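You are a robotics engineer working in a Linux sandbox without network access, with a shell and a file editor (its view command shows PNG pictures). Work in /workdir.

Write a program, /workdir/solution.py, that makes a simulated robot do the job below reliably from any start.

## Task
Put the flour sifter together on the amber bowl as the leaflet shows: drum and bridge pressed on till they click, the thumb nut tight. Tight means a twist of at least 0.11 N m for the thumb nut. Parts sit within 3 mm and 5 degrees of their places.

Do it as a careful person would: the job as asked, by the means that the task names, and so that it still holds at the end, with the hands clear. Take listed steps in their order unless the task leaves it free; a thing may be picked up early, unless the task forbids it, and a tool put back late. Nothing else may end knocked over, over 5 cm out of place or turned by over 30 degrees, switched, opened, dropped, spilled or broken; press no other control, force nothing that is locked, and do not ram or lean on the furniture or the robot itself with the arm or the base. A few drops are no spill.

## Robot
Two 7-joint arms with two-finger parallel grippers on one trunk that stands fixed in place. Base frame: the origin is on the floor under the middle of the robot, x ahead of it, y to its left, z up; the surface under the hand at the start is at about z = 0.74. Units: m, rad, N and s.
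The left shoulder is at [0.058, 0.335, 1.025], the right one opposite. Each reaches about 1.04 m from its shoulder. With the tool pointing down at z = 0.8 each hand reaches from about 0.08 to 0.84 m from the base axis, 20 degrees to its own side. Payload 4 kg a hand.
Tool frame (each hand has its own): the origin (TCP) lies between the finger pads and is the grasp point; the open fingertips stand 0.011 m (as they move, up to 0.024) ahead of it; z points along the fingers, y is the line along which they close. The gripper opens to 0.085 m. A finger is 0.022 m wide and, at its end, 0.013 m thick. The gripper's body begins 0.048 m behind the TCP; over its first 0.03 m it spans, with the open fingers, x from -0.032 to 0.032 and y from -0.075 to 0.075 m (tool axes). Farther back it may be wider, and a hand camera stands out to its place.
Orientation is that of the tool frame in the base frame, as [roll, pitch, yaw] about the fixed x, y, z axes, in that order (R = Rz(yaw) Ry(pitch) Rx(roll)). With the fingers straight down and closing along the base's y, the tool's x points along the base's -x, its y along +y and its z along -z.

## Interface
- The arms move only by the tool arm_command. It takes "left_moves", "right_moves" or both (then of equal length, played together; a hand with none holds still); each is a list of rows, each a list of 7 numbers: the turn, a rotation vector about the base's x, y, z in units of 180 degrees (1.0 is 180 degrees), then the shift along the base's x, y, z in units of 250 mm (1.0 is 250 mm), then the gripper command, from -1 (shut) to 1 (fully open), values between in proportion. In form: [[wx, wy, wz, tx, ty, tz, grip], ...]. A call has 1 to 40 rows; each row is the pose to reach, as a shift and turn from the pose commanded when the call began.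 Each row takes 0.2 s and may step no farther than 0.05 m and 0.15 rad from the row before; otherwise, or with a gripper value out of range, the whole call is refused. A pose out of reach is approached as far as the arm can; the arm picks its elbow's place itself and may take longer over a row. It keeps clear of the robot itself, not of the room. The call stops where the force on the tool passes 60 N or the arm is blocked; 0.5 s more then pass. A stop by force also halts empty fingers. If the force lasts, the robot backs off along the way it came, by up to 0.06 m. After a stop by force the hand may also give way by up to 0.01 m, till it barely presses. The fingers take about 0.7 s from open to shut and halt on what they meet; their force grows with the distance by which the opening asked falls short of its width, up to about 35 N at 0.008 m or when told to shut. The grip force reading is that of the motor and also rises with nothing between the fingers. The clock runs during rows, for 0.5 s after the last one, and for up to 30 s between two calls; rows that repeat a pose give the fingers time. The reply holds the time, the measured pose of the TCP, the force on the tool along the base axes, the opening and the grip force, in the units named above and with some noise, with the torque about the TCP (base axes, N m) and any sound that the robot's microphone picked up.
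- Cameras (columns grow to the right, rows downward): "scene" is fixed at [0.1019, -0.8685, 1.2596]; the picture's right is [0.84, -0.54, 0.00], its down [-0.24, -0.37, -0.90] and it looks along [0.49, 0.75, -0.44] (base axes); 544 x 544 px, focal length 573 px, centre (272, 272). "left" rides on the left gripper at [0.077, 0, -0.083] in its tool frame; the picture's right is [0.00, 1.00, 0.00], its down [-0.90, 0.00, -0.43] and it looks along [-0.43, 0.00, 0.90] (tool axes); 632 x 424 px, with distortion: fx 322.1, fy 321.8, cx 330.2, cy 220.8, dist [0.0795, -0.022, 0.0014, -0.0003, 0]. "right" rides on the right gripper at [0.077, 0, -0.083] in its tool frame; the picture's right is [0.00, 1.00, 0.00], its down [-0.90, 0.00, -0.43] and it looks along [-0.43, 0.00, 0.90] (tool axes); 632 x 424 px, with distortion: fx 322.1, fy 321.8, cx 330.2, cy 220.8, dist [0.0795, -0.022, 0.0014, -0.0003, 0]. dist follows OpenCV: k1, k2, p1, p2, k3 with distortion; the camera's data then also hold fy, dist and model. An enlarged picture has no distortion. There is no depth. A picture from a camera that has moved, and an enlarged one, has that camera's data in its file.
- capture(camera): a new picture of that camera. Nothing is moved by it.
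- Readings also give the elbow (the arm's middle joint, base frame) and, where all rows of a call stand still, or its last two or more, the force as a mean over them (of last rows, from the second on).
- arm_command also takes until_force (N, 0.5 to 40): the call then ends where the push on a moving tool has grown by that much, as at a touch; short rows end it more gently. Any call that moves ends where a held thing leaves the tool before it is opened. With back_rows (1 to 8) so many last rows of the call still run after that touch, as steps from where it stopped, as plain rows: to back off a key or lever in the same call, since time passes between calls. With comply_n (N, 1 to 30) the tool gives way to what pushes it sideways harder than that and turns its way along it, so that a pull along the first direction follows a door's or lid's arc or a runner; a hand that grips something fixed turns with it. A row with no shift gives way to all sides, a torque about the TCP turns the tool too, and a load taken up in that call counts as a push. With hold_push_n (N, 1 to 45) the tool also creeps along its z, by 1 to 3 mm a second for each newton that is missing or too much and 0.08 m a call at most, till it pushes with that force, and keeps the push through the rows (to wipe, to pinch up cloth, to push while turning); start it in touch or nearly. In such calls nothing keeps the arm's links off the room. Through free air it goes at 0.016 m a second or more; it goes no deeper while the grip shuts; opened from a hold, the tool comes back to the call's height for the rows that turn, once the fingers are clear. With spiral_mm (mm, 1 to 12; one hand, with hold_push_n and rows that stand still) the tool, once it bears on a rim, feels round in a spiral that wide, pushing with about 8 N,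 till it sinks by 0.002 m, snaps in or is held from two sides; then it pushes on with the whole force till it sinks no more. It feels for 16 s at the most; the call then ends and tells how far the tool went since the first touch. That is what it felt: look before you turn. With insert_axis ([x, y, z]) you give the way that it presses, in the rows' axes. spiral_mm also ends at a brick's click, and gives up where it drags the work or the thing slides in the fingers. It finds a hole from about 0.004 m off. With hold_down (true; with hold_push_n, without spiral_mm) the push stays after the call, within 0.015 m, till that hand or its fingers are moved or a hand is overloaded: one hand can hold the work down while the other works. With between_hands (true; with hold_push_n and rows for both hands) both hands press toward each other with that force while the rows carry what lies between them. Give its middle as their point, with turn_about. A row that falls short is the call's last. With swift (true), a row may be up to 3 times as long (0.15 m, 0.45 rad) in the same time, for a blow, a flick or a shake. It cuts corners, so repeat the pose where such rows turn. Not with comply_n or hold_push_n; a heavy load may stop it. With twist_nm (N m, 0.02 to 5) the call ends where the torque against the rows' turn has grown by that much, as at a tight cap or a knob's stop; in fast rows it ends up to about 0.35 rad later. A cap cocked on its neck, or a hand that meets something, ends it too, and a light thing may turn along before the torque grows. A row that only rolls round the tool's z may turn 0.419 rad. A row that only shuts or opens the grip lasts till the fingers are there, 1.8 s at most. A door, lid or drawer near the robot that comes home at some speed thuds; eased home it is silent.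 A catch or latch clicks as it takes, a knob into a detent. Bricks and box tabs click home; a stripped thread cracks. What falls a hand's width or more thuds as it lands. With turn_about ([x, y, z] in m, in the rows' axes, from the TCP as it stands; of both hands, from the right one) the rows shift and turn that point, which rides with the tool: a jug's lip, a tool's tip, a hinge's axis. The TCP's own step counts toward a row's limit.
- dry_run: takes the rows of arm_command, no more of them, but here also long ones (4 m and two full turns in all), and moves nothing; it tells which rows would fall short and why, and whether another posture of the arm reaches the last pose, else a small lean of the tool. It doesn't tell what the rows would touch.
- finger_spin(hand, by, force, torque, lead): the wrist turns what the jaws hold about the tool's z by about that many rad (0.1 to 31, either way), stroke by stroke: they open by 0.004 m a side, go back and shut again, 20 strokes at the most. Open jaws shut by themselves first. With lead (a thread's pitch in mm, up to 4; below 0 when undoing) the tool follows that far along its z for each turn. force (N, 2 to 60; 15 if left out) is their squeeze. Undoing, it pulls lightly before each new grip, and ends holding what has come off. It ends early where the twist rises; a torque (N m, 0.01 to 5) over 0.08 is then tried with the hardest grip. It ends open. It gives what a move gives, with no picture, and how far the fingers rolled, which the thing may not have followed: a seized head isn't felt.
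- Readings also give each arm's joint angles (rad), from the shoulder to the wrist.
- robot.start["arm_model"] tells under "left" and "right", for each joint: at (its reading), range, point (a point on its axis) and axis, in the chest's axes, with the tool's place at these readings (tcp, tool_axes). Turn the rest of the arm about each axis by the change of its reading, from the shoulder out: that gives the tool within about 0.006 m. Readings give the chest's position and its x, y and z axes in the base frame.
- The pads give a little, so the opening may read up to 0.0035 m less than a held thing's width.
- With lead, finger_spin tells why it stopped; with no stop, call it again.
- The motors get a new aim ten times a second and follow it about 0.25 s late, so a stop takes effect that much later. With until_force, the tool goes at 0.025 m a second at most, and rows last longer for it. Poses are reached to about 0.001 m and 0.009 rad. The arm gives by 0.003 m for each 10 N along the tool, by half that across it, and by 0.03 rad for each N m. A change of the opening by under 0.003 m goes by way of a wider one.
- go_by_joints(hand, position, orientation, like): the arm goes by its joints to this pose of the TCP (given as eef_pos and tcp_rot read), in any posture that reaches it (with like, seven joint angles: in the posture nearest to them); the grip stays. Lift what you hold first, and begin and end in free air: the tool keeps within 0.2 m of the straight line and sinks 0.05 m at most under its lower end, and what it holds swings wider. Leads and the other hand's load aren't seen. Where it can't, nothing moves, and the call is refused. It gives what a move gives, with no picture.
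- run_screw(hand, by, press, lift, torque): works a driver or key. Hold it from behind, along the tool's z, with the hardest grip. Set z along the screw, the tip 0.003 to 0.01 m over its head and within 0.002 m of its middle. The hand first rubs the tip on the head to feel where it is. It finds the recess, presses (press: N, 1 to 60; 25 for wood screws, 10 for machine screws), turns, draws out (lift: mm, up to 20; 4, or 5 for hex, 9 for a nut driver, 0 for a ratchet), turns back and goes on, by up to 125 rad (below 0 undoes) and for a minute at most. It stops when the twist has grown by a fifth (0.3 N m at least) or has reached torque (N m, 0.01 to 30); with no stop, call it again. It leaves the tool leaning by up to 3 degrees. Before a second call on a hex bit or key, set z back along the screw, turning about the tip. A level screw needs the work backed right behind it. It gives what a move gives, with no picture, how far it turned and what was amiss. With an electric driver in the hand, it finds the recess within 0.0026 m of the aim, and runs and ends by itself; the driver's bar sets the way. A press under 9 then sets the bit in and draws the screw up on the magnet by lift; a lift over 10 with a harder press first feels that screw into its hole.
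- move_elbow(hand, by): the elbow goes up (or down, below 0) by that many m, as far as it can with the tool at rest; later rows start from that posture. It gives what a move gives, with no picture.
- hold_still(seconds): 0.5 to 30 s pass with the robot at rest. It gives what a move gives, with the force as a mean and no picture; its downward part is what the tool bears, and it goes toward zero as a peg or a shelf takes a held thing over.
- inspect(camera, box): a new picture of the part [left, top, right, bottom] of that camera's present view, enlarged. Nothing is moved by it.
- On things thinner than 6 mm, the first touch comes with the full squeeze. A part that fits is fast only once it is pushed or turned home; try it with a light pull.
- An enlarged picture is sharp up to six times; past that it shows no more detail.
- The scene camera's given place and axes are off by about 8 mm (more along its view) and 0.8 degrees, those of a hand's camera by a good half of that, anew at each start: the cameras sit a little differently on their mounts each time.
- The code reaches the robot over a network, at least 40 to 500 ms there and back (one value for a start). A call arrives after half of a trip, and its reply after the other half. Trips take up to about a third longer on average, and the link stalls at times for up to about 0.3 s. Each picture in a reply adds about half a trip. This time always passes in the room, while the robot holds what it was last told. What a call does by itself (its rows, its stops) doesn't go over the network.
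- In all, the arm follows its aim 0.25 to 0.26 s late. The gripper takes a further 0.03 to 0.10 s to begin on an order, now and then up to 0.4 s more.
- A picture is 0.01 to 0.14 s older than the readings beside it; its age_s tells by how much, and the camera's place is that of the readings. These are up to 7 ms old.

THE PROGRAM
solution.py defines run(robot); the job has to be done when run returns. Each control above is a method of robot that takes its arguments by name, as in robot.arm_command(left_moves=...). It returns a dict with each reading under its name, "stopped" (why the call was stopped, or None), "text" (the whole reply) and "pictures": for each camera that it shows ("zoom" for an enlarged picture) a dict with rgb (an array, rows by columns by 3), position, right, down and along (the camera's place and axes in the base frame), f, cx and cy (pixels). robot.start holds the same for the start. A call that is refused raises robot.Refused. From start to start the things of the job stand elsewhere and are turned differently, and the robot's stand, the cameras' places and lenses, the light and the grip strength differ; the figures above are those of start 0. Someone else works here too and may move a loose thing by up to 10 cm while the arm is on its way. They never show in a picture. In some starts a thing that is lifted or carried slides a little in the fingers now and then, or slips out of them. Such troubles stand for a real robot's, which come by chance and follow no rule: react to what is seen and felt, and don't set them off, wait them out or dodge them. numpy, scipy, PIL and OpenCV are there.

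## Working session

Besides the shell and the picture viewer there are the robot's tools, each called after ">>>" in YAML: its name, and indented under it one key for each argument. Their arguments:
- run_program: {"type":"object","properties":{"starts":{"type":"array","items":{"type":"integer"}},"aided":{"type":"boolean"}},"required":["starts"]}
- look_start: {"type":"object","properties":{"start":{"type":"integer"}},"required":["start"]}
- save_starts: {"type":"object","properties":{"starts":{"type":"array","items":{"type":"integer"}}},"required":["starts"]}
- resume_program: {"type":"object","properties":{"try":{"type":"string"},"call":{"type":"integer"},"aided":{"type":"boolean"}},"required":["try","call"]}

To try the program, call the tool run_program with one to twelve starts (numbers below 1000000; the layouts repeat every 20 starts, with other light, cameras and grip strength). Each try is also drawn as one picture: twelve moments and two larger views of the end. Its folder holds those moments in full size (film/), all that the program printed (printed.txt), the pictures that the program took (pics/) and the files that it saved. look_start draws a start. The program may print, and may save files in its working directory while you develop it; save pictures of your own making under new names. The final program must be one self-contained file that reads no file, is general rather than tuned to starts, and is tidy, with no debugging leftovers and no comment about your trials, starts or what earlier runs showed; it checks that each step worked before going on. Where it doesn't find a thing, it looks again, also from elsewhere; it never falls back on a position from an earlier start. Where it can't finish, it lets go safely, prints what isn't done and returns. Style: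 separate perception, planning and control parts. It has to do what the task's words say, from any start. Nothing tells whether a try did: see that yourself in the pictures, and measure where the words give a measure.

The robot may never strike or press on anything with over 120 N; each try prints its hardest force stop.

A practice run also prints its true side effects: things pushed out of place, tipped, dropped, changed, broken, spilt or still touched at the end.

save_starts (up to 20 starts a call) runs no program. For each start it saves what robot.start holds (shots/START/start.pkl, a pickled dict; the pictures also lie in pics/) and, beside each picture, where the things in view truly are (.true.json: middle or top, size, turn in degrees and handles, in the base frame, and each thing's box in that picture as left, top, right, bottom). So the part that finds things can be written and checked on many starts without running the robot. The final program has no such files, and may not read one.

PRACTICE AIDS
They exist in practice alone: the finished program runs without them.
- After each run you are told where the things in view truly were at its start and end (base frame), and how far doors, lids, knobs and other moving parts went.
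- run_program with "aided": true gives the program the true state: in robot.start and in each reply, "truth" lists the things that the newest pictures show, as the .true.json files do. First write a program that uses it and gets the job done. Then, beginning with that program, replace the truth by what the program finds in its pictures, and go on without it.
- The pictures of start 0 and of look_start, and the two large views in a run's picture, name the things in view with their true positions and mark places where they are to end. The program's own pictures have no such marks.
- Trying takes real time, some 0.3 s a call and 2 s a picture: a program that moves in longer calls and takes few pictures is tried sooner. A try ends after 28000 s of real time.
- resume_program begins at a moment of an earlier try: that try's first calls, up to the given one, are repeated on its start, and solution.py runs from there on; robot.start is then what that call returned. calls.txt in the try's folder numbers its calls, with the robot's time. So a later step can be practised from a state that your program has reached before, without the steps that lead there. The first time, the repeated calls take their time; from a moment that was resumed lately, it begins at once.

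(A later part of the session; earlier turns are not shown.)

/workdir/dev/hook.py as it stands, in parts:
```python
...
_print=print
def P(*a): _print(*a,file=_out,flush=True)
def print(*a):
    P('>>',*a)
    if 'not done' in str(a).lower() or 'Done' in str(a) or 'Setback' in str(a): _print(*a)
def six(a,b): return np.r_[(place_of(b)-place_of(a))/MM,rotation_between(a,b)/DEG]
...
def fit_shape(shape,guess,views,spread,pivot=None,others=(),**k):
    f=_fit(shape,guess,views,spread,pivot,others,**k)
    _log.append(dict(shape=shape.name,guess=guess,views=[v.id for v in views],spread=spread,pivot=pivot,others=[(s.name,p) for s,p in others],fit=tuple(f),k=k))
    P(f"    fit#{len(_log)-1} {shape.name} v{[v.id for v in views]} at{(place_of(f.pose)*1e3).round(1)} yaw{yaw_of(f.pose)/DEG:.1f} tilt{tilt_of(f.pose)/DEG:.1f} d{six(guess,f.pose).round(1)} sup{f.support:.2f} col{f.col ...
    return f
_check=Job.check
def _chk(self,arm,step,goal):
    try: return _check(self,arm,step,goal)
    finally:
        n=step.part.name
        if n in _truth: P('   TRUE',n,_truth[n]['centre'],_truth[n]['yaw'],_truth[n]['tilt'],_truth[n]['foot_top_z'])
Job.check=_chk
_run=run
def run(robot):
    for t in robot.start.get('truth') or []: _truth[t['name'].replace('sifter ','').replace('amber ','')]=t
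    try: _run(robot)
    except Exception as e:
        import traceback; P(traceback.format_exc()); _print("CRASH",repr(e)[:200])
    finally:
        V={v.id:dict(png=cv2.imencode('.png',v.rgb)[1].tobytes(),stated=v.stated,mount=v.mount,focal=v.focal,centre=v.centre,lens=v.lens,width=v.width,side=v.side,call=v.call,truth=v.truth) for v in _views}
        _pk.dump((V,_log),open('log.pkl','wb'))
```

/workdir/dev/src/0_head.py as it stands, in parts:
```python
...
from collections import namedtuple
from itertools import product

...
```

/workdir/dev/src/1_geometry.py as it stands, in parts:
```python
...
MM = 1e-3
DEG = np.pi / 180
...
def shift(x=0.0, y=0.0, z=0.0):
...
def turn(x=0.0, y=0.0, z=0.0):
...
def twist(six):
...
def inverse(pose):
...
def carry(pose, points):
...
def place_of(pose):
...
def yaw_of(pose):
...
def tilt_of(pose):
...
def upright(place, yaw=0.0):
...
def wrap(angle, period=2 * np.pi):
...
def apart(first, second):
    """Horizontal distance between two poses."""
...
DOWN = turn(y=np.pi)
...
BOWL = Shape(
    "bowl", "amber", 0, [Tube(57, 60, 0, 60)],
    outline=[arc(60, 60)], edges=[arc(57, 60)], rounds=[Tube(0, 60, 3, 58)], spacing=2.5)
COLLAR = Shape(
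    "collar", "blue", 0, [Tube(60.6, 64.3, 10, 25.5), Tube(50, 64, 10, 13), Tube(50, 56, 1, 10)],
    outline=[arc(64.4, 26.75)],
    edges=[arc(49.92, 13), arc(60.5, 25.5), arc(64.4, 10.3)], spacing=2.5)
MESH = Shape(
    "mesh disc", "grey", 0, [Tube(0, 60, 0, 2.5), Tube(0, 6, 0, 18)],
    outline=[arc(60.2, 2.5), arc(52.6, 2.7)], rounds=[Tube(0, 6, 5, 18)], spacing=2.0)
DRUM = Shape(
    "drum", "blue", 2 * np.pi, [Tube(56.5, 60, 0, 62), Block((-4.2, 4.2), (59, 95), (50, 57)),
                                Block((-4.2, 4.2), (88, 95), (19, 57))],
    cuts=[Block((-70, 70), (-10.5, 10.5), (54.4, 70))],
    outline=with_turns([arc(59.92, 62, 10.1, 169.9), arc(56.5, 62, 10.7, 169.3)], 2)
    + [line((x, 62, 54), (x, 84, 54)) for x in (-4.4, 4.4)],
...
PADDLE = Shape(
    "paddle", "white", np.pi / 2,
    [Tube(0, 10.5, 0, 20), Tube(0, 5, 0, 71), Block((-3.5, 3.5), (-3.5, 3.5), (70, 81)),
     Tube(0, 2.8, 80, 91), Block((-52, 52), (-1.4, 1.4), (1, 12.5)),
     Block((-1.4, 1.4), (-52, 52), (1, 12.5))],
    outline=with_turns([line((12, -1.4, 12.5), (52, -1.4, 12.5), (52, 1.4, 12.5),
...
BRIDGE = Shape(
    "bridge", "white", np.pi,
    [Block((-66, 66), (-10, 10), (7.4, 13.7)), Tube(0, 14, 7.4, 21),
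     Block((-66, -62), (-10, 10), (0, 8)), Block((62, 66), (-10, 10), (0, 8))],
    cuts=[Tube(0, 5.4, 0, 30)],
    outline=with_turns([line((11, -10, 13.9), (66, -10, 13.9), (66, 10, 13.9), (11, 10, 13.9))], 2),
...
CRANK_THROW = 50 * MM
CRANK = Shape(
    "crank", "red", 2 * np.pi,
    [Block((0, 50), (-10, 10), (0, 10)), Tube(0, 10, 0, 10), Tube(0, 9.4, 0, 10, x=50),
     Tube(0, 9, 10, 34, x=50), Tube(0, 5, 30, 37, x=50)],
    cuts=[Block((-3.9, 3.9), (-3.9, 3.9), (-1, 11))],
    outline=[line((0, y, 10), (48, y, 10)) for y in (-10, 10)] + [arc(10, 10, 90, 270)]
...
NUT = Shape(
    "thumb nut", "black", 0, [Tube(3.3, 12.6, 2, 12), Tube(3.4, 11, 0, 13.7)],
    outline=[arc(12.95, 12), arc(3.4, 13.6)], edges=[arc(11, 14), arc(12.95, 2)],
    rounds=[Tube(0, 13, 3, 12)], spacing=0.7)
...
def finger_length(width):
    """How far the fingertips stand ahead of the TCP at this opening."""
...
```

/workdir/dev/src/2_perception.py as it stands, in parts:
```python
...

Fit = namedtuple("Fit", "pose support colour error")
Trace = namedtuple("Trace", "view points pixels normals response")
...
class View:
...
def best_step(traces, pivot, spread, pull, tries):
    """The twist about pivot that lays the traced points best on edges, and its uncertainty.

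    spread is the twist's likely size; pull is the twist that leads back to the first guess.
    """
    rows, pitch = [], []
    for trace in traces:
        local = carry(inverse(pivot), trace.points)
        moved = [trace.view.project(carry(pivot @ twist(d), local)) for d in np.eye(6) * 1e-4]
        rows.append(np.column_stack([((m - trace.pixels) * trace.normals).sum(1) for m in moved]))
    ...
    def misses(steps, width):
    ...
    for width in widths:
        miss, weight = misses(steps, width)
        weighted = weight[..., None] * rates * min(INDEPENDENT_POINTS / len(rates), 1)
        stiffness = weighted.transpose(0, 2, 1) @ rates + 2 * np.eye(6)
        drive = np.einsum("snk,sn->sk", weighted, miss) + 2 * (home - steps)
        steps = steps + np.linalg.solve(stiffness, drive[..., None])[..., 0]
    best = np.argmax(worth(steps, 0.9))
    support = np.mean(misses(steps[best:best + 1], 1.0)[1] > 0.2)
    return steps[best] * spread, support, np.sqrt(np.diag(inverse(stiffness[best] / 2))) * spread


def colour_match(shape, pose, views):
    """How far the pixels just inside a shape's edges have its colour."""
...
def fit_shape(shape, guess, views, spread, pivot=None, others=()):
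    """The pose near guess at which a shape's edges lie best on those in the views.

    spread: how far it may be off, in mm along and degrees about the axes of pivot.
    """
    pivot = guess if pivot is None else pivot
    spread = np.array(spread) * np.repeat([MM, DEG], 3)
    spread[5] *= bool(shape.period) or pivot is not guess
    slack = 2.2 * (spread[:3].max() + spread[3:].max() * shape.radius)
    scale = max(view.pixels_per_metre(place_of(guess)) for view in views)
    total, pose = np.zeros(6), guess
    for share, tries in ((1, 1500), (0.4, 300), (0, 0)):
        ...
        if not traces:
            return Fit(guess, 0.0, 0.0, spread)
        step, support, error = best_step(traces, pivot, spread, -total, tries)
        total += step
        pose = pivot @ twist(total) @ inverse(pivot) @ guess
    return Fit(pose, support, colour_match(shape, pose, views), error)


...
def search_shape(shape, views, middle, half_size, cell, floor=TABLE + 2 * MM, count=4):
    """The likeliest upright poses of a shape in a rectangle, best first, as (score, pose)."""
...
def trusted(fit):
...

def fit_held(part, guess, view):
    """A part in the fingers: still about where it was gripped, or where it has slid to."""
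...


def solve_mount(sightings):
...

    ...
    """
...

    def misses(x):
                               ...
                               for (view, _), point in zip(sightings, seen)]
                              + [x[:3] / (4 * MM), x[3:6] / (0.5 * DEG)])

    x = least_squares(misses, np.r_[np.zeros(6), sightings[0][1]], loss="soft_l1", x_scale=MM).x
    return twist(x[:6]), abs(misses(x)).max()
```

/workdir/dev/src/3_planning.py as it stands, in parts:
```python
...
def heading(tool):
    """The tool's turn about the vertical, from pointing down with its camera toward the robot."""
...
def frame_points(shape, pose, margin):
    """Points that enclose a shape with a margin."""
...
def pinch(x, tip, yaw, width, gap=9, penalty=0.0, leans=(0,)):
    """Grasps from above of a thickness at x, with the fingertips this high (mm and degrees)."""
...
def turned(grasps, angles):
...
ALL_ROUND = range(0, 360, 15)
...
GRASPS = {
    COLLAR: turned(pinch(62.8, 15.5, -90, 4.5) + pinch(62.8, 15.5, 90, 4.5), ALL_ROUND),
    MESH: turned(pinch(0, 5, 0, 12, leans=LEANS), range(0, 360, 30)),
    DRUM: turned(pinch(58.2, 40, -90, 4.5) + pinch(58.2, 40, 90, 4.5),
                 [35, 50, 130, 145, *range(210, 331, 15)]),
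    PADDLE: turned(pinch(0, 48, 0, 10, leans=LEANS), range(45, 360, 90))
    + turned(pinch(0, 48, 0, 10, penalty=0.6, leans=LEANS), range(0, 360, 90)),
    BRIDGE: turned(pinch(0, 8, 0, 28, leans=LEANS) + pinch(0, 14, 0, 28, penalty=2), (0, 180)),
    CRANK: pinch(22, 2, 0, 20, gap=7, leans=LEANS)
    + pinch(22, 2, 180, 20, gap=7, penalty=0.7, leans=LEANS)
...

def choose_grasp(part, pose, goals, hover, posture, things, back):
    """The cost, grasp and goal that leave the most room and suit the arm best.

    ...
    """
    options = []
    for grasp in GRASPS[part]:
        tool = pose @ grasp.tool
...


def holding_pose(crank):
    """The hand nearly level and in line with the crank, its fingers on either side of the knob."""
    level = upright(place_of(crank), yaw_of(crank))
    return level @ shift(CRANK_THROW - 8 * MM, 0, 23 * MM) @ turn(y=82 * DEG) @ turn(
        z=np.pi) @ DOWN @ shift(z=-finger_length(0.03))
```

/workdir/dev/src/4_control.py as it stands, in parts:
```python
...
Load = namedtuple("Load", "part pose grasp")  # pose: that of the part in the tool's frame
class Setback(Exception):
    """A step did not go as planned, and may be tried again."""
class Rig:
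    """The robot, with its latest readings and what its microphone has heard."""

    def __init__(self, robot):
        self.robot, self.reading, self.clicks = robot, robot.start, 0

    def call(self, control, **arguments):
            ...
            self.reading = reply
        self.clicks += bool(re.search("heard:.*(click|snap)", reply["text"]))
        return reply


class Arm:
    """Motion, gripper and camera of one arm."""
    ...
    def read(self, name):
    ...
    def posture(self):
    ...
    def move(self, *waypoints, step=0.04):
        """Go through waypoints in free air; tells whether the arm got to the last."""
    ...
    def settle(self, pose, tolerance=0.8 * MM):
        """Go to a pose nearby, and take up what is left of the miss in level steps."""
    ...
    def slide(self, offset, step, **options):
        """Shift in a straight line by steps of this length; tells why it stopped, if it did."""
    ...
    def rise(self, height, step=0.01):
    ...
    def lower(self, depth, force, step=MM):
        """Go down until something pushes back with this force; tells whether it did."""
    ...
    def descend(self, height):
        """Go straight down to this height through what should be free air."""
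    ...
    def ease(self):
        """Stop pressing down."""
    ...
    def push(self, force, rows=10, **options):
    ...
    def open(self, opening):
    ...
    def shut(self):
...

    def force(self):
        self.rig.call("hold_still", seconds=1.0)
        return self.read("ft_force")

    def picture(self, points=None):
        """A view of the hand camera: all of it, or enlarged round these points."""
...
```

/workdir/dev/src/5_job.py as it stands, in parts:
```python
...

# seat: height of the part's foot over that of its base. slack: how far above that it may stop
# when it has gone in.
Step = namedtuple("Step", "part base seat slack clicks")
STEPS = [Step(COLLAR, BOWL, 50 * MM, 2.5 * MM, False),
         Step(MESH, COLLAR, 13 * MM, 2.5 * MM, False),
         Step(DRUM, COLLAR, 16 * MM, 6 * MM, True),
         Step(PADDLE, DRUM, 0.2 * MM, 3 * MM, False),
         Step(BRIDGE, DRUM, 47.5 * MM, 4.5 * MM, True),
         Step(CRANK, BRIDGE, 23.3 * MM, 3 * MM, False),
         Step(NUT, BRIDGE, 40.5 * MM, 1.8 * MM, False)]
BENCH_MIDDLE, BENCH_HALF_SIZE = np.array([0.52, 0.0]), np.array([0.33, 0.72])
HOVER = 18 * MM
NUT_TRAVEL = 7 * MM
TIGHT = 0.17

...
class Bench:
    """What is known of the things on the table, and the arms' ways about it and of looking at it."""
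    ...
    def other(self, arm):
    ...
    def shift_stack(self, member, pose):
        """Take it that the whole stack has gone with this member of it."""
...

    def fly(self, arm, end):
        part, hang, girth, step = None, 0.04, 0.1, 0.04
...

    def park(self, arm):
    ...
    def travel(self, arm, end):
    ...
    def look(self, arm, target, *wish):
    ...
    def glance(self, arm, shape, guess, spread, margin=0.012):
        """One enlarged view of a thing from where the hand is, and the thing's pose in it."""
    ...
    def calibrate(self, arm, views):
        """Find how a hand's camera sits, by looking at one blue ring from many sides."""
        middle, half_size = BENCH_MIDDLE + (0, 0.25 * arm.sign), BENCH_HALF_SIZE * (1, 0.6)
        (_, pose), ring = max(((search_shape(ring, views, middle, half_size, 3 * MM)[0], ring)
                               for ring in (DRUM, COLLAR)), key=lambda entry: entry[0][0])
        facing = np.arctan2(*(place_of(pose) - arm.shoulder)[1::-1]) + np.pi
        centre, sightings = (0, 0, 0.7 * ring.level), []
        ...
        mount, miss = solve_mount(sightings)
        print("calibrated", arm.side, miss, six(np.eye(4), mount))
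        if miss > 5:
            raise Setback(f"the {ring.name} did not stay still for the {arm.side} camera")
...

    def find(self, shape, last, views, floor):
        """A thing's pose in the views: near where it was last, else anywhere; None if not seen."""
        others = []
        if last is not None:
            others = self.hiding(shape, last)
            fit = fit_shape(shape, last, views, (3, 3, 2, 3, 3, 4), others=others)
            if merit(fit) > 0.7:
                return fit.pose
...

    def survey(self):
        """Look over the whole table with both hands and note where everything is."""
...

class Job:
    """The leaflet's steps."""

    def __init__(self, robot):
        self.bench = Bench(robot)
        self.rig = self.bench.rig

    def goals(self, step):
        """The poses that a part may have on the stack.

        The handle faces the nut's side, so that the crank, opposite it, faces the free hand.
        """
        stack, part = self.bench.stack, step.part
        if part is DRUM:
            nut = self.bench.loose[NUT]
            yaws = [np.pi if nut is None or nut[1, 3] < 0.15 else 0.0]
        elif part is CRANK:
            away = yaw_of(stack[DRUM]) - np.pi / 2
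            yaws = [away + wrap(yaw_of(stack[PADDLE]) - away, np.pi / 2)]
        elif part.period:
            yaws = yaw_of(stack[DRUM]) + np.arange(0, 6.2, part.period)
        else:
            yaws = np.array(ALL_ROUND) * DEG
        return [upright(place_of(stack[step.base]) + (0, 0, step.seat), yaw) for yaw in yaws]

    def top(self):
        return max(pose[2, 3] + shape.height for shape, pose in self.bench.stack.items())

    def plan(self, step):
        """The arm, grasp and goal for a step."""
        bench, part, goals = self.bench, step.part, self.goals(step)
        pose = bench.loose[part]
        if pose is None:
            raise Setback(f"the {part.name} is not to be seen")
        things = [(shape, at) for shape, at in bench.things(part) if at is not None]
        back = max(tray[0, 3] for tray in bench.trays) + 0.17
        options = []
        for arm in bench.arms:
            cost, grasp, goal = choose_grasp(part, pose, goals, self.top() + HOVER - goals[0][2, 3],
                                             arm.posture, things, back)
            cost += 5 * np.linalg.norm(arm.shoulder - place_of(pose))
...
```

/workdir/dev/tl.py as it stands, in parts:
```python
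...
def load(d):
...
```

```bash
cd /workdir/dev; python3 - <<'E'
p='src/2_perception.py'; s=open(p).read()
s=s.replace('"pose support colour error"','"pose support colour"')
s=s.replace('''"""The twist about pivot that lays the traced points best on edges, and its uncertainty.''','''"""The twist about pivot that lays the traced points best on edges, and the share that do.''')
s=s.replace("return steps[best] * spread, support, np.sqrt(np.diag(inverse(stiffness[best] / 2))) * spread","return steps[best] * spread, support")
s=s.replace("return Fit(guess, 0.0, 0.0, spread)","return Fit(guess, 0.0, 0.0)")
s=s.replace("step, support, error = best_step","step, support = best_step")
s=s.replace("return Fit(pose, support, colour_match(shape, pose, views), error)","return Fit(pose, support, colour_match(shape, pose, views))")
s=s.replace('''                              + [x[:3] / (4 * MM), x[3:6] / (0.5 * DEG)])
''','''                              + [x[:3] / np.array([4, 4, 8]) / MM, x[3:6] / (0.5 * DEG)])
''').replace("return twist(x[:6]), abs(misses(x)).max()","return twist(x[:6]), abs(misses(x)[:-6]).max()")
s=s.replace('''def fit_held(part''','''def find_ring(views, middle, half_size):
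    """The drum or the collar and its rough pose, in views whose camera may sit askew."""
    options = []
    for ring in (DRUM, COLLAR):
        pose = search_shape(ring, views, middle, half_size, 3 * MM)[0][1]
        fits = [fit_shape(ring, pose, [view], (8, 8, 6, 0.7, 0.7, 4)) for view in views]
        options.append((sum(sorted(map(merit, fits))[-3:]), ring, pose))
    return max(options, key=lambda option: option[0])[1:]


def fit_held(part''')
open(p,'w').write(s)

p='src/3_planning.py'; s=open(p).read()
s=s.replace('''ALL_ROUND),
}

''','''ALL_ROUND),
}
# Fingertips on top of a part, to press it home; and the fingers round the nut on its thread.
PRESSES = {DRUM: turned(pinch(58.2, 62, 0, 0, gap=0), (60, 90, 120, 240, 270, 300)),
           BRIDGE: turned(pinch(0, 21, 0, 14, gap=0), range(0, 360, 30))}
NUT_HOLDS = turned(pinch(0, 3.5, 0, 26, gap=6), ALL_ROUND)

''')
s=s.replace("def choose_grasp(part, pose, goals","def choose_grasp(grasps, pose, goals").replace("for grasp in GRASPS[part]:","for grasp in grasps:")
s=s.replace('''def holding_pose(crank):
    """The hand nearly level and in line with the crank, its fingers on either side of the knob."""
    level = upright(place_of(crank), yaw_of(crank))
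    return level @ shift(CRANK_THROW - 8 * MM, 0, 23 * MM) @ turn(y=82 * DEG) @ turn(
        z=np.pi) @ DOWN @ shift(z=-finger_length(0.03))
''','''def fork_pose(crank):
    """The hand nearly level and in line with the crank, its fingers on either side of the knob."""
    return (crank @ shift(CRANK_THROW - 8 * MM, 0, 23 * MM) @ turn(y=82 * DEG) @ turn(z=np.pi)
            @ DOWN @ shift(z=-finger_length(0.03)))
''')
open(p,'w').write(s)

p='src/4_control.py'; s=open(p).read()
s=s.replace('''"""The robot, with its latest readings and what its microphone has heard."""''','''"""The robot, with its latest readings and the number of latches that it has heard take."""''')
s=s.replace("self.reading, self.clicks =","self.reading, self.latches =")
s=s.replace('''        self.clicks += bool(re.search("heard:.*(click|snap)", reply["text"]))
''','''        for sounds in re.findall("heard:(.*)", reply["text"]):
            self.latches += sounds.count("snap") + sounds.count("click") - sounds.count("pop")
''')
s=s.replace('''    def force(self):
        self.rig.call("hold_still", seconds=1.0)
        return self.read("ft_force")

''','''    def screw(self, torque):
        """Run a nut down its thread; tells whether the twist rose to this torque."""
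        for _ in range(7):
            stopped = self.rig.call("finger_spin", hand=self.side, by=25, force=15, torque=torque,
                                    lead=1.0)["stopped"]
            if stopped:
                return "torque asked" in stopped
        return False

''')
open(p,'w').write(s)

p='src/5_job.py'; s=open(p).read()
head=s[:s.index("class Job:")]
head=head.replace('''# seat: height of the part's foot over that of its base. slack: how far above that it may stop
# when it has gone in.
Step = namedtuple("Step", "part base seat slack clicks")''','''# seat: height of the part's foot over that of its base. slack: how far above that it may stop
# when it has gone in. latch: which latch takes it, counted from the bottom (0 for none).
Step = namedtuple("Step", "part base seat slack latch")''')
head=head.replace("2.5 * MM, False)","2.5 * MM, 0)").replace("3 * MM, False)","3 * MM, 0)").replace("1.8 * MM, False)","1.8 * MM, 0)").replace("6 * MM, True)","6 * MM, 1)").replace("4.5 * MM, True)","4.5 * MM, 2)")
head=head.replace("Step(MESH, COLLAR, 13 * MM, 2.5 * MM, 0)","Step(MESH, COLLAR, 12.7 * MM, 2.5 * MM, 0)").replace("40.5 * MM, 1.8 * MM","40 * MM, 2.2 * MM")
head=head.replace("NUT_TRAVEL = 7 * MM\nTIGHT = 0.17","NUT_TRAVEL = 6.1 * MM\nTIGHT = 0.17\nCRANK_PLAY = 5.5 * DEG  # each way, on the paddle's square")
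head=head.replace('''        middle, half_size = BENCH_MIDDLE + (0, 0.25 * arm.sign), BENCH_HALF_SIZE * (1, 0.6)
        (_, pose), ring = max(((search_shape(ring, views, middle, half_size, 3 * MM)[0], ring)
                               for ring in (DRUM, COLLAR)), key=lambda entry: entry[0][0])
''','''        ring, pose = find_ring(views, BENCH_MIDDLE + (0, 0.25 * arm.sign), BENCH_HALF_SIZE * (1, 0.6))
''').replace('''        print("calibrated", arm.side, miss, six(np.eye(4), mount))
''','').replace("if miss > 5:","if miss > 4:")
head=head.replace('''        others = []
        if last is not None:
            others = self.hiding(shape, last)
            fit = fit_shape(shape, last, views, (3, 3, 2, 3, 3, 4), others=others)
''','''        if last is not None:
            fit = fit_shape(shape, last, views, (3, 3, 2, 3, 3, 4), others=self.hiding(shape, last))
''')
head=head.replace('''    def fly(self, arm, end):''','''    def follow_turn(self, member, views):
        """Note how a member of the stack that turns freely is turned now."""
        pose = self.stack[member]
        fit = fit_shape(member, pose, views, (1, 1, 1, 1.5, 3, 10), others=self.hiding(member, pose))
        if fit.support > 0.5:
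            self.stack[member] = upright(place_of(pose), yaw_of(fit.pose))

    def fly(self, arm, end):''')
job='''class Job:
    """The leaflet's steps."""

    def __init__(self, robot):
        self.bench = Bench(robot)
        self.rig = self.bench.rig

    def goals(self, step):
        """The poses that a part may have on the stack.

        The handle faces the nut's side, so that the crank, opposite it, faces the free hand.
        """
        stack, part = self.bench.stack, step.part
        if part is DRUM:
            nut = self.bench.loose[NUT]
            yaws = [np.pi if nut is None or nut[1, 3] < 0.15 else 0.0]
        elif part is CRANK:
            away = yaw_of(stack[DRUM]) - np.pi / 2
            yaws = [away + wrap(yaw_of(stack[PADDLE]) - away, np.pi / 2)]
        elif part.period:
            yaws = yaw_of(stack[DRUM]) + np.arange(0, 6.2, part.period)
        else:
            yaws = np.array(ALL_ROUND) * DEG
        return [upright(place_of(stack[step.base]) + (0, 0, step.seat), yaw) for yaw in yaws]

    def top(self):
        return max(pose[2, 3] + shape.height for shape, pose in self.bench.stack.items())

    def sits(self, step, pose):
        """Whether a part at this pose has gone into its place, fastened or not."""
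        goal = self.goals(step)[0]
        lowest = -3 * MM - NUT_TRAVEL * (step.part is NUT)
        return (pose is not None and apart(pose, goal) < 8 * MM
                and lowest < pose[2, 3] - goal[2, 3] < step.slack + 1.5 * MM
                and tilt_of(pose) < (13 if step.part is CRANK else 5) * DEG)

    def plan(self, arms, part, pose, grasps, goals):
        """The arm, grasp and goal that suit a part best."""
        bench = self.bench
        things = [(shape, at) for shape, at in bench.things(part) if at is not None]
        back = max(tray[0, 3] for tray in bench.trays) + 0.17
        options = []
        for arm in arms:
            cost, grasp, goal = choose_grasp(grasps, pose, goals, self.top() + HOVER - goals[0][2, 3],
                                             arm.posture, things, back)
            cost += 5 * np.linalg.norm(arm.shoulder - place_of(pose))
            options.append((cost, arm, grasp, goal))
        return min(options, key=lambda option: option[0])[1:]

    def pick(self, arm, part, grasp):
        """Measure a part from two sides, grip it, and see that it is in the fingers."""
        bench, pose = self.bench, self.bench.loose[part]
        camera_side = np.cross(place_of(pose) - arm.shoulder, (pose @ grasp.tool)[:3, 0])[2]
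        bench.look(arm, carry(pose, part.middle), 0.22, heading(pose @ grasp.tool),
                   -np.copysign(0.45, camera_side))
        arm.open(grasp.opening)
        first, pose = bench.glance(arm, part, pose, (3, 3, 1.5, 2, 2, 4))
        tool = pose @ grasp.tool
        bench.travel(arm, shift(z=max(arm.pose[2, 3] - tool[2, 3], 0.1)) @ tool)
        arm.descend(pose[2, 3] + part.height + 0.045)
        second, pose = bench.glance(arm, part, pose, (2.5, 2.5, 0.7, 1, 1, 2))
        pose = fit_shape(part, pose, [first, second], (1.5, 1.5, 2, 2, 2, 1),
                         others=bench.hiding(part, pose)).pose
        if tilt_of(pose) < 2 * DEG:
            pose = upright(place_of(pose), yaw_of(pose))
        bench.loose[part], tool = pose, pose @ grasp.tool
        arm.settle(shift(z=arm.pose[2, 3] - tool[2, 3]) @ tool)
        arm.descend(tool[2, 3])
        arm.shut()
        if abs(arm.width - grasp.width) > 2.5 * MM:
            raise Setback(f"the grip on the {part.name} failed")
        arm.load = Load(part, inverse(arm.pose) @ pose, grasp)
        arm.rise(0.015, 4 * MM)
        self.measure_load(arm, arm.picture(frame_points(part, arm.pose @ arm.load.pose, 0.012)))

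    def measure_load(self, arm, view):
        part = arm.load.part
        fit = fit_held(part, arm.pose @ arm.load.pose, view)
        if not arm.holding or not trusted(fit):
            raise Setback(f"the {part.name} is not in the fingers as it was")
        arm.load = arm.load._replace(pose=inverse(arm.pose) @ fit.pose)
        if tilt_of(arm.load.grasp.tool @ arm.load.pose) > 20 * DEG:
            raise Setback(f"the {part.name} hangs askew in the fingers")

    def sight(self, arm, step, goal):
        """Over the stack, measure the held part and its base in one picture; gives the new goal."""
        bench, part = self.bench, step.part
        bench.travel(arm, shift(z=self.top() + HOVER - goal[2, 3]) @ goal @ inverse(arm.load.pose))
        base = bench.stack[step.base]
        view = arm.picture(np.vstack([frame_points(part, arm.pose @ arm.load.pose, 0.01),
                                      frame_points(step.base, base, 0.006)]))
        self.measure_load(arm, view)
        hiding = [(shape, pose) for shape, pose in bench.stack.items()
                  if shape not in (step.base, BOWL)] + [(part, arm.pose @ arm.load.pose)]
        fit = fit_shape(step.base, base, [view], (3, 3, 0.6, 0, 0, 3), others=hiding)
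        if fit.support < 0.5:
            raise Setback(f"the {step.base.name} is not where it was")
        bench.shift_stack(step.base, fit.pose)
        return min(self.goals(step), key=lambda new: abs(wrap(yaw_of(new) - yaw_of(goal))))

    def insert(self, arm, step, goal):
        """Lower the held part into its place; gives that place."""
        for attempt in range(4):
            goal = self.sight(arm, step, goal)
            tool = goal @ inverse(arm.load.pose)
            arm.settle(shift(z=self.top() + 4 * MM - goal[2, 3]) @ tool, 0.5 * MM)
            arm.lower(arm.pose[2, 3] - tool[2, 3] + 4 * MM, 3)
            if attempt and arm.pose[2, 3] - tool[2, 3] > step.slack:
                arm.push(6, 3, spiral_mm=3, insert_axis=[0, 0, -1])
                arm.ease()
                arm.lower(max(arm.pose[2, 3] - tool[2, 3], 0) + 3 * MM, 3)
            if not arm.holding:
                raise Setback(f"the {step.part.name} has left the fingers")
            if arm.pose[2, 3] - tool[2, 3] < step.slack or 0 < step.latch <= self.rig.latches:
                return goal
            arm.rise(self.top() + 8 * MM - (arm.pose @ arm.load.pose)[2, 3], 3 * MM)
        raise Setback(f"the {step.part.name} does not go in")

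    def press(self, arm, step, goal):
        """Press the held part on until it clicks, or until the fingers begin to slide."""
        floor = (goal @ inverse(arm.load.pose))[2, 3] - 2.5 * MM
        for _ in range(10):
            if (self.rig.latches >= step.latch or arm.pose[2, 3] < floor
                    or arm.read("ft_force")[2] > 28):
                break
            arm.slide((0, 0, -1.5 * MM), 0.5 * MM)
        arm.ease()

    def release(self, arm):
        arm.open(arm.load.grasp.opening)
        arm.load = None
        arm.rise(0.05)

    def place(self, step):
        """Fetch a part and set it in its place."""
        bench, part = self.bench, step.part
        if bench.loose[part] is None:
            raise Setback(f"the {part.name} is not to be seen")
        arm, grasp, goal = self.plan(bench.arms, part, bench.loose[part], GRASPS[part],
                                     self.goals(step))
        self.pick(arm, part, grasp)
        goal = self.insert(arm, step, goal)
        if step.latch:
            self.press(arm, step, goal)
        bench.loose[part] = goal
        self.release(arm)

    def check(self, step):
        """See from two sides that a part sits in its place; gives the views."""
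        bench, part = self.bench, step.part
        pose = bench.loose[part] = bench.stack.pop(part, bench.loose.get(part))
        arm = min(bench.arms, key=lambda arm: apart(arm.pose, pose))
        yaw, views = heading(arm.pose), []
        for sideways in (0.4, -0.4):
            bench.look(arm, carry(pose, part.middle), 0.22 + part.height / 2, yaw, sideways)
            views.append(arm.picture(np.vstack([frame_points(part, pose, 0.012), frame_points(
                step.base, bench.stack[step.base], 0.005)])))
        fit = fit_shape(part, pose, views, (2.5, 2.5, 2, 2, 3, 3), others=bench.hiding(part, pose))
        bench.loose[part] = fit.pose
        if not trusted(fit) or not self.sits(step, fit.pose):
            raise Setback(f"the {part.name} does not sit in its place")
        del bench.loose[part]
        bench.stack[part] = upright(place_of(self.goals(step)[0]), yaw_of(fit.pose))
        bench.shift_stack(part, upright((*fit.pose[:2, 3], bench.stack[part][2, 3]), yaw_of(fit.pose)))
        for member in (PADDLE, CRANK):
            if member in bench.stack and member is not part:
                bench.follow_turn(member, views)
        return views

    def reach_down(self, arms, part, grasps, above):
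        """Bring a hand to a part on the stack, this far above one of these grasps; gives its arm."""
        pose = self.bench.stack[part]
        arm, grasp, _ = self.plan(arms, part, pose, grasps, [pose])
        tool = pose @ grasp.tool
        self.bench.travel(arm, shift(z=0.04) @ tool)
        arm.open(grasp.opening)
        arm.settle(shift(z=0.03) @ tool)
        arm.descend(tool[2, 3] + above)
        return arm

    def press_home(self, step):
        """Press a part that has not clicked yet with the fingertips, at one place after another."""
        presses = PRESSES[step.part]
        for half in (presses[:len(presses) // 2], presses[len(presses) // 2:]):
            arm = self.reach_down(self.bench.arms, step.part, half, step.slack + 3 * MM)
            arm.lower(step.slack + 0.018, 34, 0.8 * MM)
            arm.rise(0.04)
            if self.rig.latches >= step.latch:
                return
        raise Setback(f"the {step.part.name} does not click")

    def tighten(self):
        """Screw the nut tight while the other hand keeps the crank from turning.

        That leaves the crank at one end of its play, so it is then set back to the middle.
        """
        bench, stack = self.bench, self.bench.stack
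        helper = max(bench.arms, key=lambda arm: arm.sign * stack[CRANK][1, 0])
        arm = self.reach_down([bench.other(helper)], NUT, NUT_HOLDS, 0)
        fork = fork_pose(stack[CRANK])
        helper.open(0.04)
        bench.parked.discard(helper)
        try:
            if (not helper.move(shift(z=0.08) @ fork @ shift(z=-0.1), fork @ shift(z=-0.04))
                    or helper.slide(place_of(fork) - place_of(helper.pose), 3 * MM, until_force=4)):
                raise Setback("the crank's knob cannot be held")
            helper.open(0.024)
            if not arm.screw(TIGHT):
                raise Setback("the thumb nut does not get tight")
            bench.shift_stack(NUT, shift(*arm.pose[:2, 3], stack[NUT][2, 3]))
            stack[NUT] = shift(z=-NUT_TRAVEL) @ stack[NUT]
            stack[CRANK] = upright(place_of(stack[CRANK]), yaw_of(stack[DRUM]) - np.pi / 2)
            stack[PADDLE] = upright(place_of(stack[PADDLE]), yaw_of(stack[CRANK]))
            arm.rise(0.05)
            helper.open(0.02)
            for angle in (CRANK_PLAY + 2 * DEG, -2.5 * DEG):
                helper.move(fork_pose(stack[CRANK] @ turn(z=angle)), step=3 * MM)
        finally:
            helper.open(0.04)
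            helper.move(helper.pose @ shift(z=-0.08))
        bench.park(helper)

    def check_nut(self, step):
        """See that the nut is down on the crank, and that all under it is still in place."""
        views, stack = self.check(step), self.bench.stack
        seen = {part: fit_shape(part, stack[part] @ shift(z=-NUT_TRAVEL * (part is NUT)), views,
                                (2, 2, 2, 2, 2, 3), others=self.bench.hiding(part, stack[part])).pose
                for part in (DRUM, BRIDGE, PADDLE, CRANK, NUT)}
        self.seen = seen
        if abs(seen[NUT][2, 3] - seen[BRIDGE][2, 3] - step.seat + NUT_TRAVEL) > 2.5 * MM:
            raise Setback("the thumb nut is not down on the crank")

    def let_go(self):
        """Put back what a hand still holds, and lift the hands off."""
        for arm in self.bench.arms:
            if arm.holding:
                tool = self.bench.loose[arm.load.part] @ inverse(arm.load.pose)
                self.bench.travel(arm, shift(z=0.025) @ tool)
                arm.lower(0.03, 3)
                self.release(arm)
            elif arm not in self.bench.parked:
                arm.load = None
                arm.open(max(arm.opening, arm.width + 0.014))
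                arm.rise(0.04)

    def attempt(self, step):
        """Do what is left to do of a step."""
        loose = self.bench.loose
        latched = 0 < step.latch <= self.rig.latches
        if step.part in loose and not latched and not self.sits(step, loose[step.part]):
            self.place(step)
        self.check(step)
        if self.rig.latches < step.latch:
            self.press_home(step)
            self.check(step)
        if step.part is NUT:
            self.tighten()
            self.check_nut(step)

    def complete(self, step):
        """Try a step until it is done, looking the table over anew after each setback."""
        for attempt in range(6):
            try:
                if attempt:
                    self.let_go()
                if attempt or not self.bench.surveys:
                    self.bench.survey()
                self.attempt(step)
                return True
            except Setback as setback:
                print(f"Setback: {setback}.")
        return False

    def retire(self):
        """Empty both hands and take them clear of everything."""
        for _ in range(3):
            try:
                self.let_go()
                for arm in self.bench.arms:
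                    self.bench.park(arm)
                return
            except Setback as setback:
                print(f"Setback: {setback}.")


def run(robot):
    job = Job(robot)
    left = list(dropwhile(job.complete, STEPS))
    job.retire()
    if left:
        print("Not done: fitting the", ", ".join(step.part.name for step in left))
    else:
        print("Done: the sifter is together and its thumb nut is tight.")
'''
open(p,'w').write(head+job)
p='src/0_head.py'; s=open(p).read(); s=s.replace("import product","import dropwhile, product"); open(p,'w').write(s)

p='hook.py'; s=open(p).read()
s=s.replace(" err{(f.error/np.repeat([MM,DEG],3)).round(1)}","")
a=s.index("_check=Job.check"); b=s.index("_run=run")
s=s[:a]+'''_check=Job.check
def _chk(self,step):
    try:
        r=_check(self,step); print('checked',step.part.name,six(self.bench.stack[step.part],[f for f in _log if f['shape']==step.part.name][-1]['fit'][0])); return r
    finally:
        n=step.part.name
        if n in _truth: P('   TRUE',n,_truth[n]['centre'],_truth[n]['yaw'],_truth[n]['tilt'],_truth[n]['foot_top_z'])
Job.check=_chk
_cn=Job.check_nut
def _cn2(self,step):
    try: return _cn(self,step)
    finally: print('final',{n[:5]:(t['yaw'],t['tilt']) for n,t in _truth.items() if 'tray' not in n and 'leaf' not in n})
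Job.check_nut=_cn2
_sm=solve_mount
def solve_mount(s):
    m,miss=_sm(s); print('calibrated',round(miss,1),six(np.eye(4),m)); return m,miss
_cg=choose_grasp
def choose_grasp(grasps,pose,goals,hover,posture,*a):
    r=_cg(grasps,pose,goals,hover,posture,*a); P('  option','left' if posture.shoulder[1]>0 else 'right',round(r[0],1),six(DOWN,r[1].tool).round()); return r
_plan=Job.plan
def _plan2(self,arms,part,*a):
    r=_plan(self,arms,part,*a); print('grasp',part.name,r[0].side); return r
Job.plan=_plan2
_ml=Job.measure_load
def _ml2(self,arm,view):
    b=arm.load.pose
    try: _ml(self,arm,view)
    finally: print('in hand',six(b,arm.load.pose))
Job.measure_load=_ml2
_si=Job.sight
def _si2(self,*a):
    _state['goal']=_si(self,*a); return _state['goal']
Job.sight=_si2
_lo=Arm.lower
def _lo2(self,*a,**k):
    r=_lo(self,*a,**k)
    if self.load and 'goal' in _state: print('seated',six(_state['goal'],self.pose@self.load.pose))
    return r
Arm.lower=_lo2
_su=Bench.survey
def _su2(self):
    _su(self); print('survey',{s.name[:5]:None if p is None else (place_of(p)*1e3).round().astype(int).tolist() for s,p in self.things()})
    if self.surveys>1: print('truth',{n[:6]:(t['centre'],t['tilt']) for n,t in _truth.items() if 'tray' not in n and 'leaf' not in n})
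Bench.survey=_su2
'''+s[b:]
s=s.replace("if 'not done' in str(a).lower() or 'Done' in str(a) or 'Setback' in str(a): _print(*a)","if 'not done' in str(a).lower() or 'Setback' in str(a): _print(' '.join(map(str,a))[:120])")
open(p,'w').write(s)

open('sm.py','w').write('''import sys,re,glob,numpy as np
for d in [x for a in sys.argv[1:] for x in sorted(glob.glob('/workdir/runs/'+a))]:
    out=['== '+d.split('/')[-1]]
    for l in open(d+'/out.txt'):
        if l.startswith('>> grasp'): out.append(' |'+l.split()[2][:4]+'-'+l.split()[-1][0])
        elif re.match('>> (in hand|seated|checked)',l):
            v=np.array(re.search(r'\\[(.*?)\\]',l).group(1).split(),float); a,z,r=np.linalg.norm(v[:2]),v[2],np.linalg.norm(v[3:])
            if a>2 or abs(z)>1.8 or r>2.5: out.append(f" {l[3]}{a:.1f}/{z:.1f}/{r:.1f}")
        elif l.startswith('>> calib'): out.append(' cal'+l.split()[2])
        elif re.match('>> (Setback|Not|Done)',l): out.append(' ['+l[3:].strip()[:5 if l[3]=='D' else 90]+']')
        elif l.startswith('>> final'):
            t=eval(l[9:])
            if t: out.append(f" cr-pa {(t['crank'][0]-t['paddl'][0]+45)%90-45:.0f} cr-dr {(t['crank'][0]-t['drum'][0]+270)%360-180:.0f} tilts {[v[1] for v in t.values()]}")
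        elif 'heard' in l: out.append(' <'+re.search(r'heard: ([^/]*)',l).group(1).strip()[:30]+'>')
        elif 'fingers rolled' in l: out.append(' r'+re.search(r'rolled: ([\\d.-]+)',l).group(1)[:4]+('!' if 'twist' in l else ''))
        elif 'Traceback' in l: out.append(' CRASH')
    print(''.join(out))
''')
E
./build.sh dev
```

```text
1520 solution.py
```

>>> run_program:
  starts: [116,109]
  aided: true

```text
start 116: the program ran to its end; ended at 820 s after 278 calls; force stops 0; side effects: none; picture: runs/022_start116/film.png
truly, at the start (base frame, m): amber bowl middle [0.637, 0.034, 0.77], turned 37.0 degrees; sifter collar middle [0.505, 0.29, 0.757], turned -59.0 degrees; mesh disc middle [0.697, 0.335, 0.754], turned -179.0 degrees; sifter paddle middle [0.723, -0.283, 0.79], turned -73.0 degrees; sifter crank middle [0.652, -0.386, 0.762], turned -23.0 degrees; sifter drum middle [0.529, -0.252, 0.775], turned -89.0 degrees; sifter bridge middle [0.585, 0.487, 0.755], turned -131.0 degrees; thumb nut middle [0.69, -0.175, 0.751], turned -110.0 degrees; mesh tray middle [0.61, 0.315, 0.746], turned -90.0 degrees; drum tray middle [0.607, -0.296, 0.746], turned -90.0 degrees; sifter leaflet middle [0.892, 0.01, 0.873], turned -90.0 degrees
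truly, at the end (base frame, m): amber bowl middle [0.636, 0.034, 0.77], turned 35.0 degrees; sifter collar middle [0.635, 0.035, 0.803], turned -61.0 degrees; mesh disc middle [0.634, 0.034, 0.813], turned -180.0 degrees; sifter paddle middle [0.635, 0.035, 0.853], turned -93.0 degrees; sifter crank middle [0.637, 0.062, 0.894], turned 87.0 degrees; sifter drum middle [0.634, 0.016, 0.837], turned 178.0 degrees; sifter bridge middle [0.635, 0.035, 0.865], turned 178.0 degrees; thumb nut middle [0.635, 0.036, 0.895], turned -111.0 degrees; mesh tray middle [0.61, 0.315, 0.746], turned -90.0 degrees; drum tray middle [0.607, -0.296, 0.746], turned -90.0 degrees
Setback: the paddle is not to be seen.
Setback: the paddle is not to be seen.

start 109: the program ran to its end; ended at 811 s after 362 calls; force stops 0; side effects: none; picture: runs/022_start109/film.png
truly, at the start (base frame, m): amber bowl middle [0.454, 0.103, 0.77], turned 141.0 degrees; sifter collar middle [0.296, 0.352, 0.757], turned 45.0 degrees; mesh disc middle [0.479, 0.45, 0.754], turned 11.0 degrees; sifter paddle middle [0.464, -0.179, 0.79], turned 89.0 degrees; sifter crank middle [0.484, -0.279, 0.762], turned 3.0 degrees; sifter drum middle [0.301, -0.242, 0.775], turned 17.0 degrees; sifter bridge middle [0.327, 0.508, 0.755], turned 11.0 degrees; thumb nut middle [0.307, 0.053, 0.747], turned 57.0 degrees; mesh tray middle [0.408, 0.433, 0.746], turned -90.0 degrees; drum tray middle [0.399, -0.204, 0.746], turned -87.0 degrees; sifter leaflet middle [0.693, 0.134, 0.873], turned -89.0 degrees
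truly, at the end (base frame, m): amber bowl middle [0.453, 0.103, 0.77], turned 140.0 degrees; sifter collar middle [0.454, 0.104, 0.803], turned 45.0 degrees; mesh disc middle [0.454, 0.104, 0.813], turned 12.0 degrees; sifter paddle middle [0.454, 0.105, 0.853], turned 90.0 degrees; sifter crank middle [0.453, 0.132, 0.893], turned 90.0 degrees; sifter drum middle [0.454, 0.085, 0.837], turned -180.0 degrees; sifter bridge middle [0.454, 0.104, 0.865], turned 0.0 degrees; thumb nut middle [0.307, 0.053, 0.747], turned 57.0 degrees; mesh tray middle [0.408, 0.433, 0.746], turned -90.0 degrees; drum tray middle [0.399, -0.204, 0.746], turned -87.0 degrees
Setback: the mesh disc is not where it was.
Setback: go_by_joints was refused: it found no way there; nothing moved.
Setback: go_by_joints was refused: it found no way there; nothing moved.
Setback: go_by_joints was refused: it found no way there; nothing moved.
Setback: the right arm was stopped on its way: stopped in row 5 (right hand): the arm was blocked; the commanded pose is
Setback: go_by_joints was refused: it found no way there; nothing moved.
Setback: go_by_joints was refused: it found no way there; nothing moved.
Setback: go_by_joints was refused: it found no way there; nothing moved.
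Not done: fitting the thumb nut
```

```bash
cd /workdir/dev; python3 sm.py '022*'
```

```text
== 022_start109 cal0.5 cal0.5 |coll-l |mesh-l [Setback: the mesh disc is not where it was.] |mesh-l |drum-r <snap> |padd-r |brid-l <snap> |cran-r [Setback: go_by_joints was refused: it found no way there; nothing moved.] c0.0/1.0/7.2 |thum-l [Setback: go_by_joints was refused: it found no way there; nothing moved.] |thum-l [Setback: go_by_joints was refused: it found no way there; nothing moved.] [Setback: the right arm was stopped on its way: stopped in row 5 (right hand): the arm was ] |thum-l [Setback: go_by_joints was refused: it found no way there; nothing moved.] |thum-l [Setback: go_by_joints was refused: it found no way there; nothing moved.] |thum-l [Setback: go_by_joints was refused: it found no way there; nothing moved.] [Not done: fitting the thumb nut]
== 022_start116 cal0.6 cal0.7 |coll-l |mesh-l |drum-r <snap> [Setback: the paddle is not to be seen.] [Setback: the paddle is not to be seen.] |padd-r |brid-l <snap> |cran-r c0.0/1.2/8.6 |thum-r |thum-r r16.4 r15.7 r6.63! c0.0/-5.8/0.4 cr-pa 0 cr-dr -1 tilts [0, 0, 0, 1, 4, 0, 0, 1] [Done:]
```

```bash
cd /workdir/dev; f=../runs/022_start109/out.txt; n=$(grep -n "Setback: the mesh" $f | head -1 | cut -d: -f1); sed -n "$((n-9)),$((n))p" $f | sed 's/arm_co //' | cut -c1-200; grep -E "survey" $f | head -2; n=$(grep -n "Setback: go_by" $f | head -1 | cut -d: -f1); sed -n "$((n-12)),$((n+3))p" $f | sed 's/arm_co //' | cut -c1-420
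```

```text
  option left 1.2 [-0. -0. 29.  0.  0. 90.]
  option right 126.8 [  -3.   -5.   31.   15.    8. -119.]
>> grasp mesh disc left
  c72 t181 l 16  p[494.1 547.7 821.3] f[0.1, -0.2, 0.2] w22.9 q[-0.8  1.2 -0.1  1.  -0.4  1.7  2.4] 
  c73 t182 l 2  p[494.  548.  820.7] f[0.9, 1.1, 0.2] w30.3 q[-0.8  1.2 -0.1  1.  -0.4  1.7  2.4] 
    fit#71 mesh disc v[29] at[478.7 449.2 742.2] yaw0.0 tilt0.1 d[-0.6 -1.  -0.3 -1.  -0.2  0. ] sup0.96 col1.00
  c75 t185 l 8  p[479.1 448.3 872.1] f[-0.7, -0.1, -0.2] w30.3 q[-0.2  0.5  0.1  1.8 -0.1  0.8  1.9] 
  c76 t190 l 23 {'until_force': 4} p[479.2 447.1 804.8] f[0.9, -0.1, 0.7] w30.3 q[-0.2  0.6  0.1  1.9 -0.1  0.7  1.9] 
    fit#72 mesh disc v[30] at[481.6 448.7 742.1] yaw0.0 tilt0.1 d[ 2.9 -0.5 -0.1  0.1 -0.  -0. ] sup0.17 col1.00
>> Setback: the mesh disc is not where it was.
>> survey {'colla': [296, 351, 744], 'mesh ': [479, 450, 742], 'drum': [307, -261, 743], 'paddl': [465, -179, 743], 'bridg': [326, 509, 743], 'crank': [459, -280, 744], 'thumb': [307, 53, 741], 'bowl': [454, 104, 740], 'tray': [405, 431, 740]}
>> survey {'mesh ': [433, 393, 744], 'drum': [307, -261, 743], 'paddl': [465, -179, 743], 'bridg': [327, 509, 743], 'crank': [459, -281, 744], 'thumb': [307, 53, 741], 'bowl': [454, 104, 740], 'colla': [454, 104, 790], 'tray': [408, 434, 740]}
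  c211 t484 r 1  p[453.  154.4 940. ] f[-0.1, 0.2, -0.7] w17.6 q[ 0.8  0.9 -0.1  0.9  0.1  1.4 -1.7] 
  c212 t485 r 1  p[453.5 155.5 939.9] f[0.0, -0.2, -0.8] w17.6 q[ 0.8  0.9 -0.1  0.9  0.1  1.4 -1.7] 
  c213 t486 r 1  p[453.6 155.5 940.1] f[-0.7, -0.1, -0.4] w17.6 q[ 0.8  0.9 -0.1  0.9  0.1  1.4 -1.7] 
  c214 t487 r 1  p[453.2 154.3 939.1] f[-0.5, 0.7, 0.0] w17.6 q[ 0.8  0.9 -0.1  0.9  0.1  1.4 -1.7] 
  c215 t488 r 1  p[453.7 155.7 939. ] f[-0.2, -0.6, -0.4] w17.6 q[ 0.8  0.9 -0.1  0.9  0.1  1.4 -1.7] 
  c216 t494 r 28 {'until_force': 3} p[452.8 155.3 915.8] f[-0.1, 0.2, 0.7] w17.6 q[ 0.8  0.9 -0.1  0.9  0.1  1.4 -1.7] | stopped in row 27 (right hand): the force on the tool changed by as much as was asked; the commanded pose now lies on the row's line, as far along as the tool got
>> seated [-0.61  0.46  0.55  0.05 -0.03 -0.12]
  c217 t495 r 2  p[452.8 155.3 915.7] f[0.1, 0.6, 0.1] w35.9 q[ 0.8  0.9 -0.1  0.9  0.1  1.4 -1.7] 
  c218 t497 r 5  p[452.7 154.4 966.4] f[0.2, -0.2, 0.3] w35.9 q[ 0.8  0.8 -0.1  0.8  0.1  1.5 -1.7] 
  c219 t499 r 9  p[385.9 180.5 985.1] f[0.3, 0.1, -0.8] w35.9 q[ 1.3  0.9  0.1  0.8  0.5  1.6 -2.1] | right hand out of reach, approached as far as the arm can: row 8 (row 8: the arm would meet the other arm; short by 0.004 m and 0.035 rad)
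  c220 t501 r 1  p[ 386.1  181.7 1024.1] f[0.8, 0.0, -0.3] w35.9 q[ 1.6  1.   0.8  0.8 -0.   1.6 -1.8] 
   TRUE crank [0.453, 0.132, 0.893] 90.0 8 [0.87, 0.916]
>> Setback: go_by_joints was refused: it found no way there; nothing moved.
  c221 t502 r 2  p[ 385.6  181.7 1023.9] f[-0.4, -0.7, 0.6] w50.1 q[ 1.6  1.   0.8  0.8 -0.   1.6 -1.8] 
  c222 t504 r 4  p[ 386.3  180.5 1052.7] f[0.5, 0.4, -1.8] w50.1 q[ 1.5  0.9  0.8  0.7 -0.   1.7 -1.7] | right hand out of reach, approached as far as the arm can: row 4 (row 4: the arm would meet the other arm; short by 0.011 m and 0.0 rad)
  c223 t509 r 18  p[ 420.  -480.4 1001.7] f[-0.7, -0.1, 0.0] w50.1 q[ 0.3  0.3  1.   1.7 -0.3  1.2  0.7] 
```

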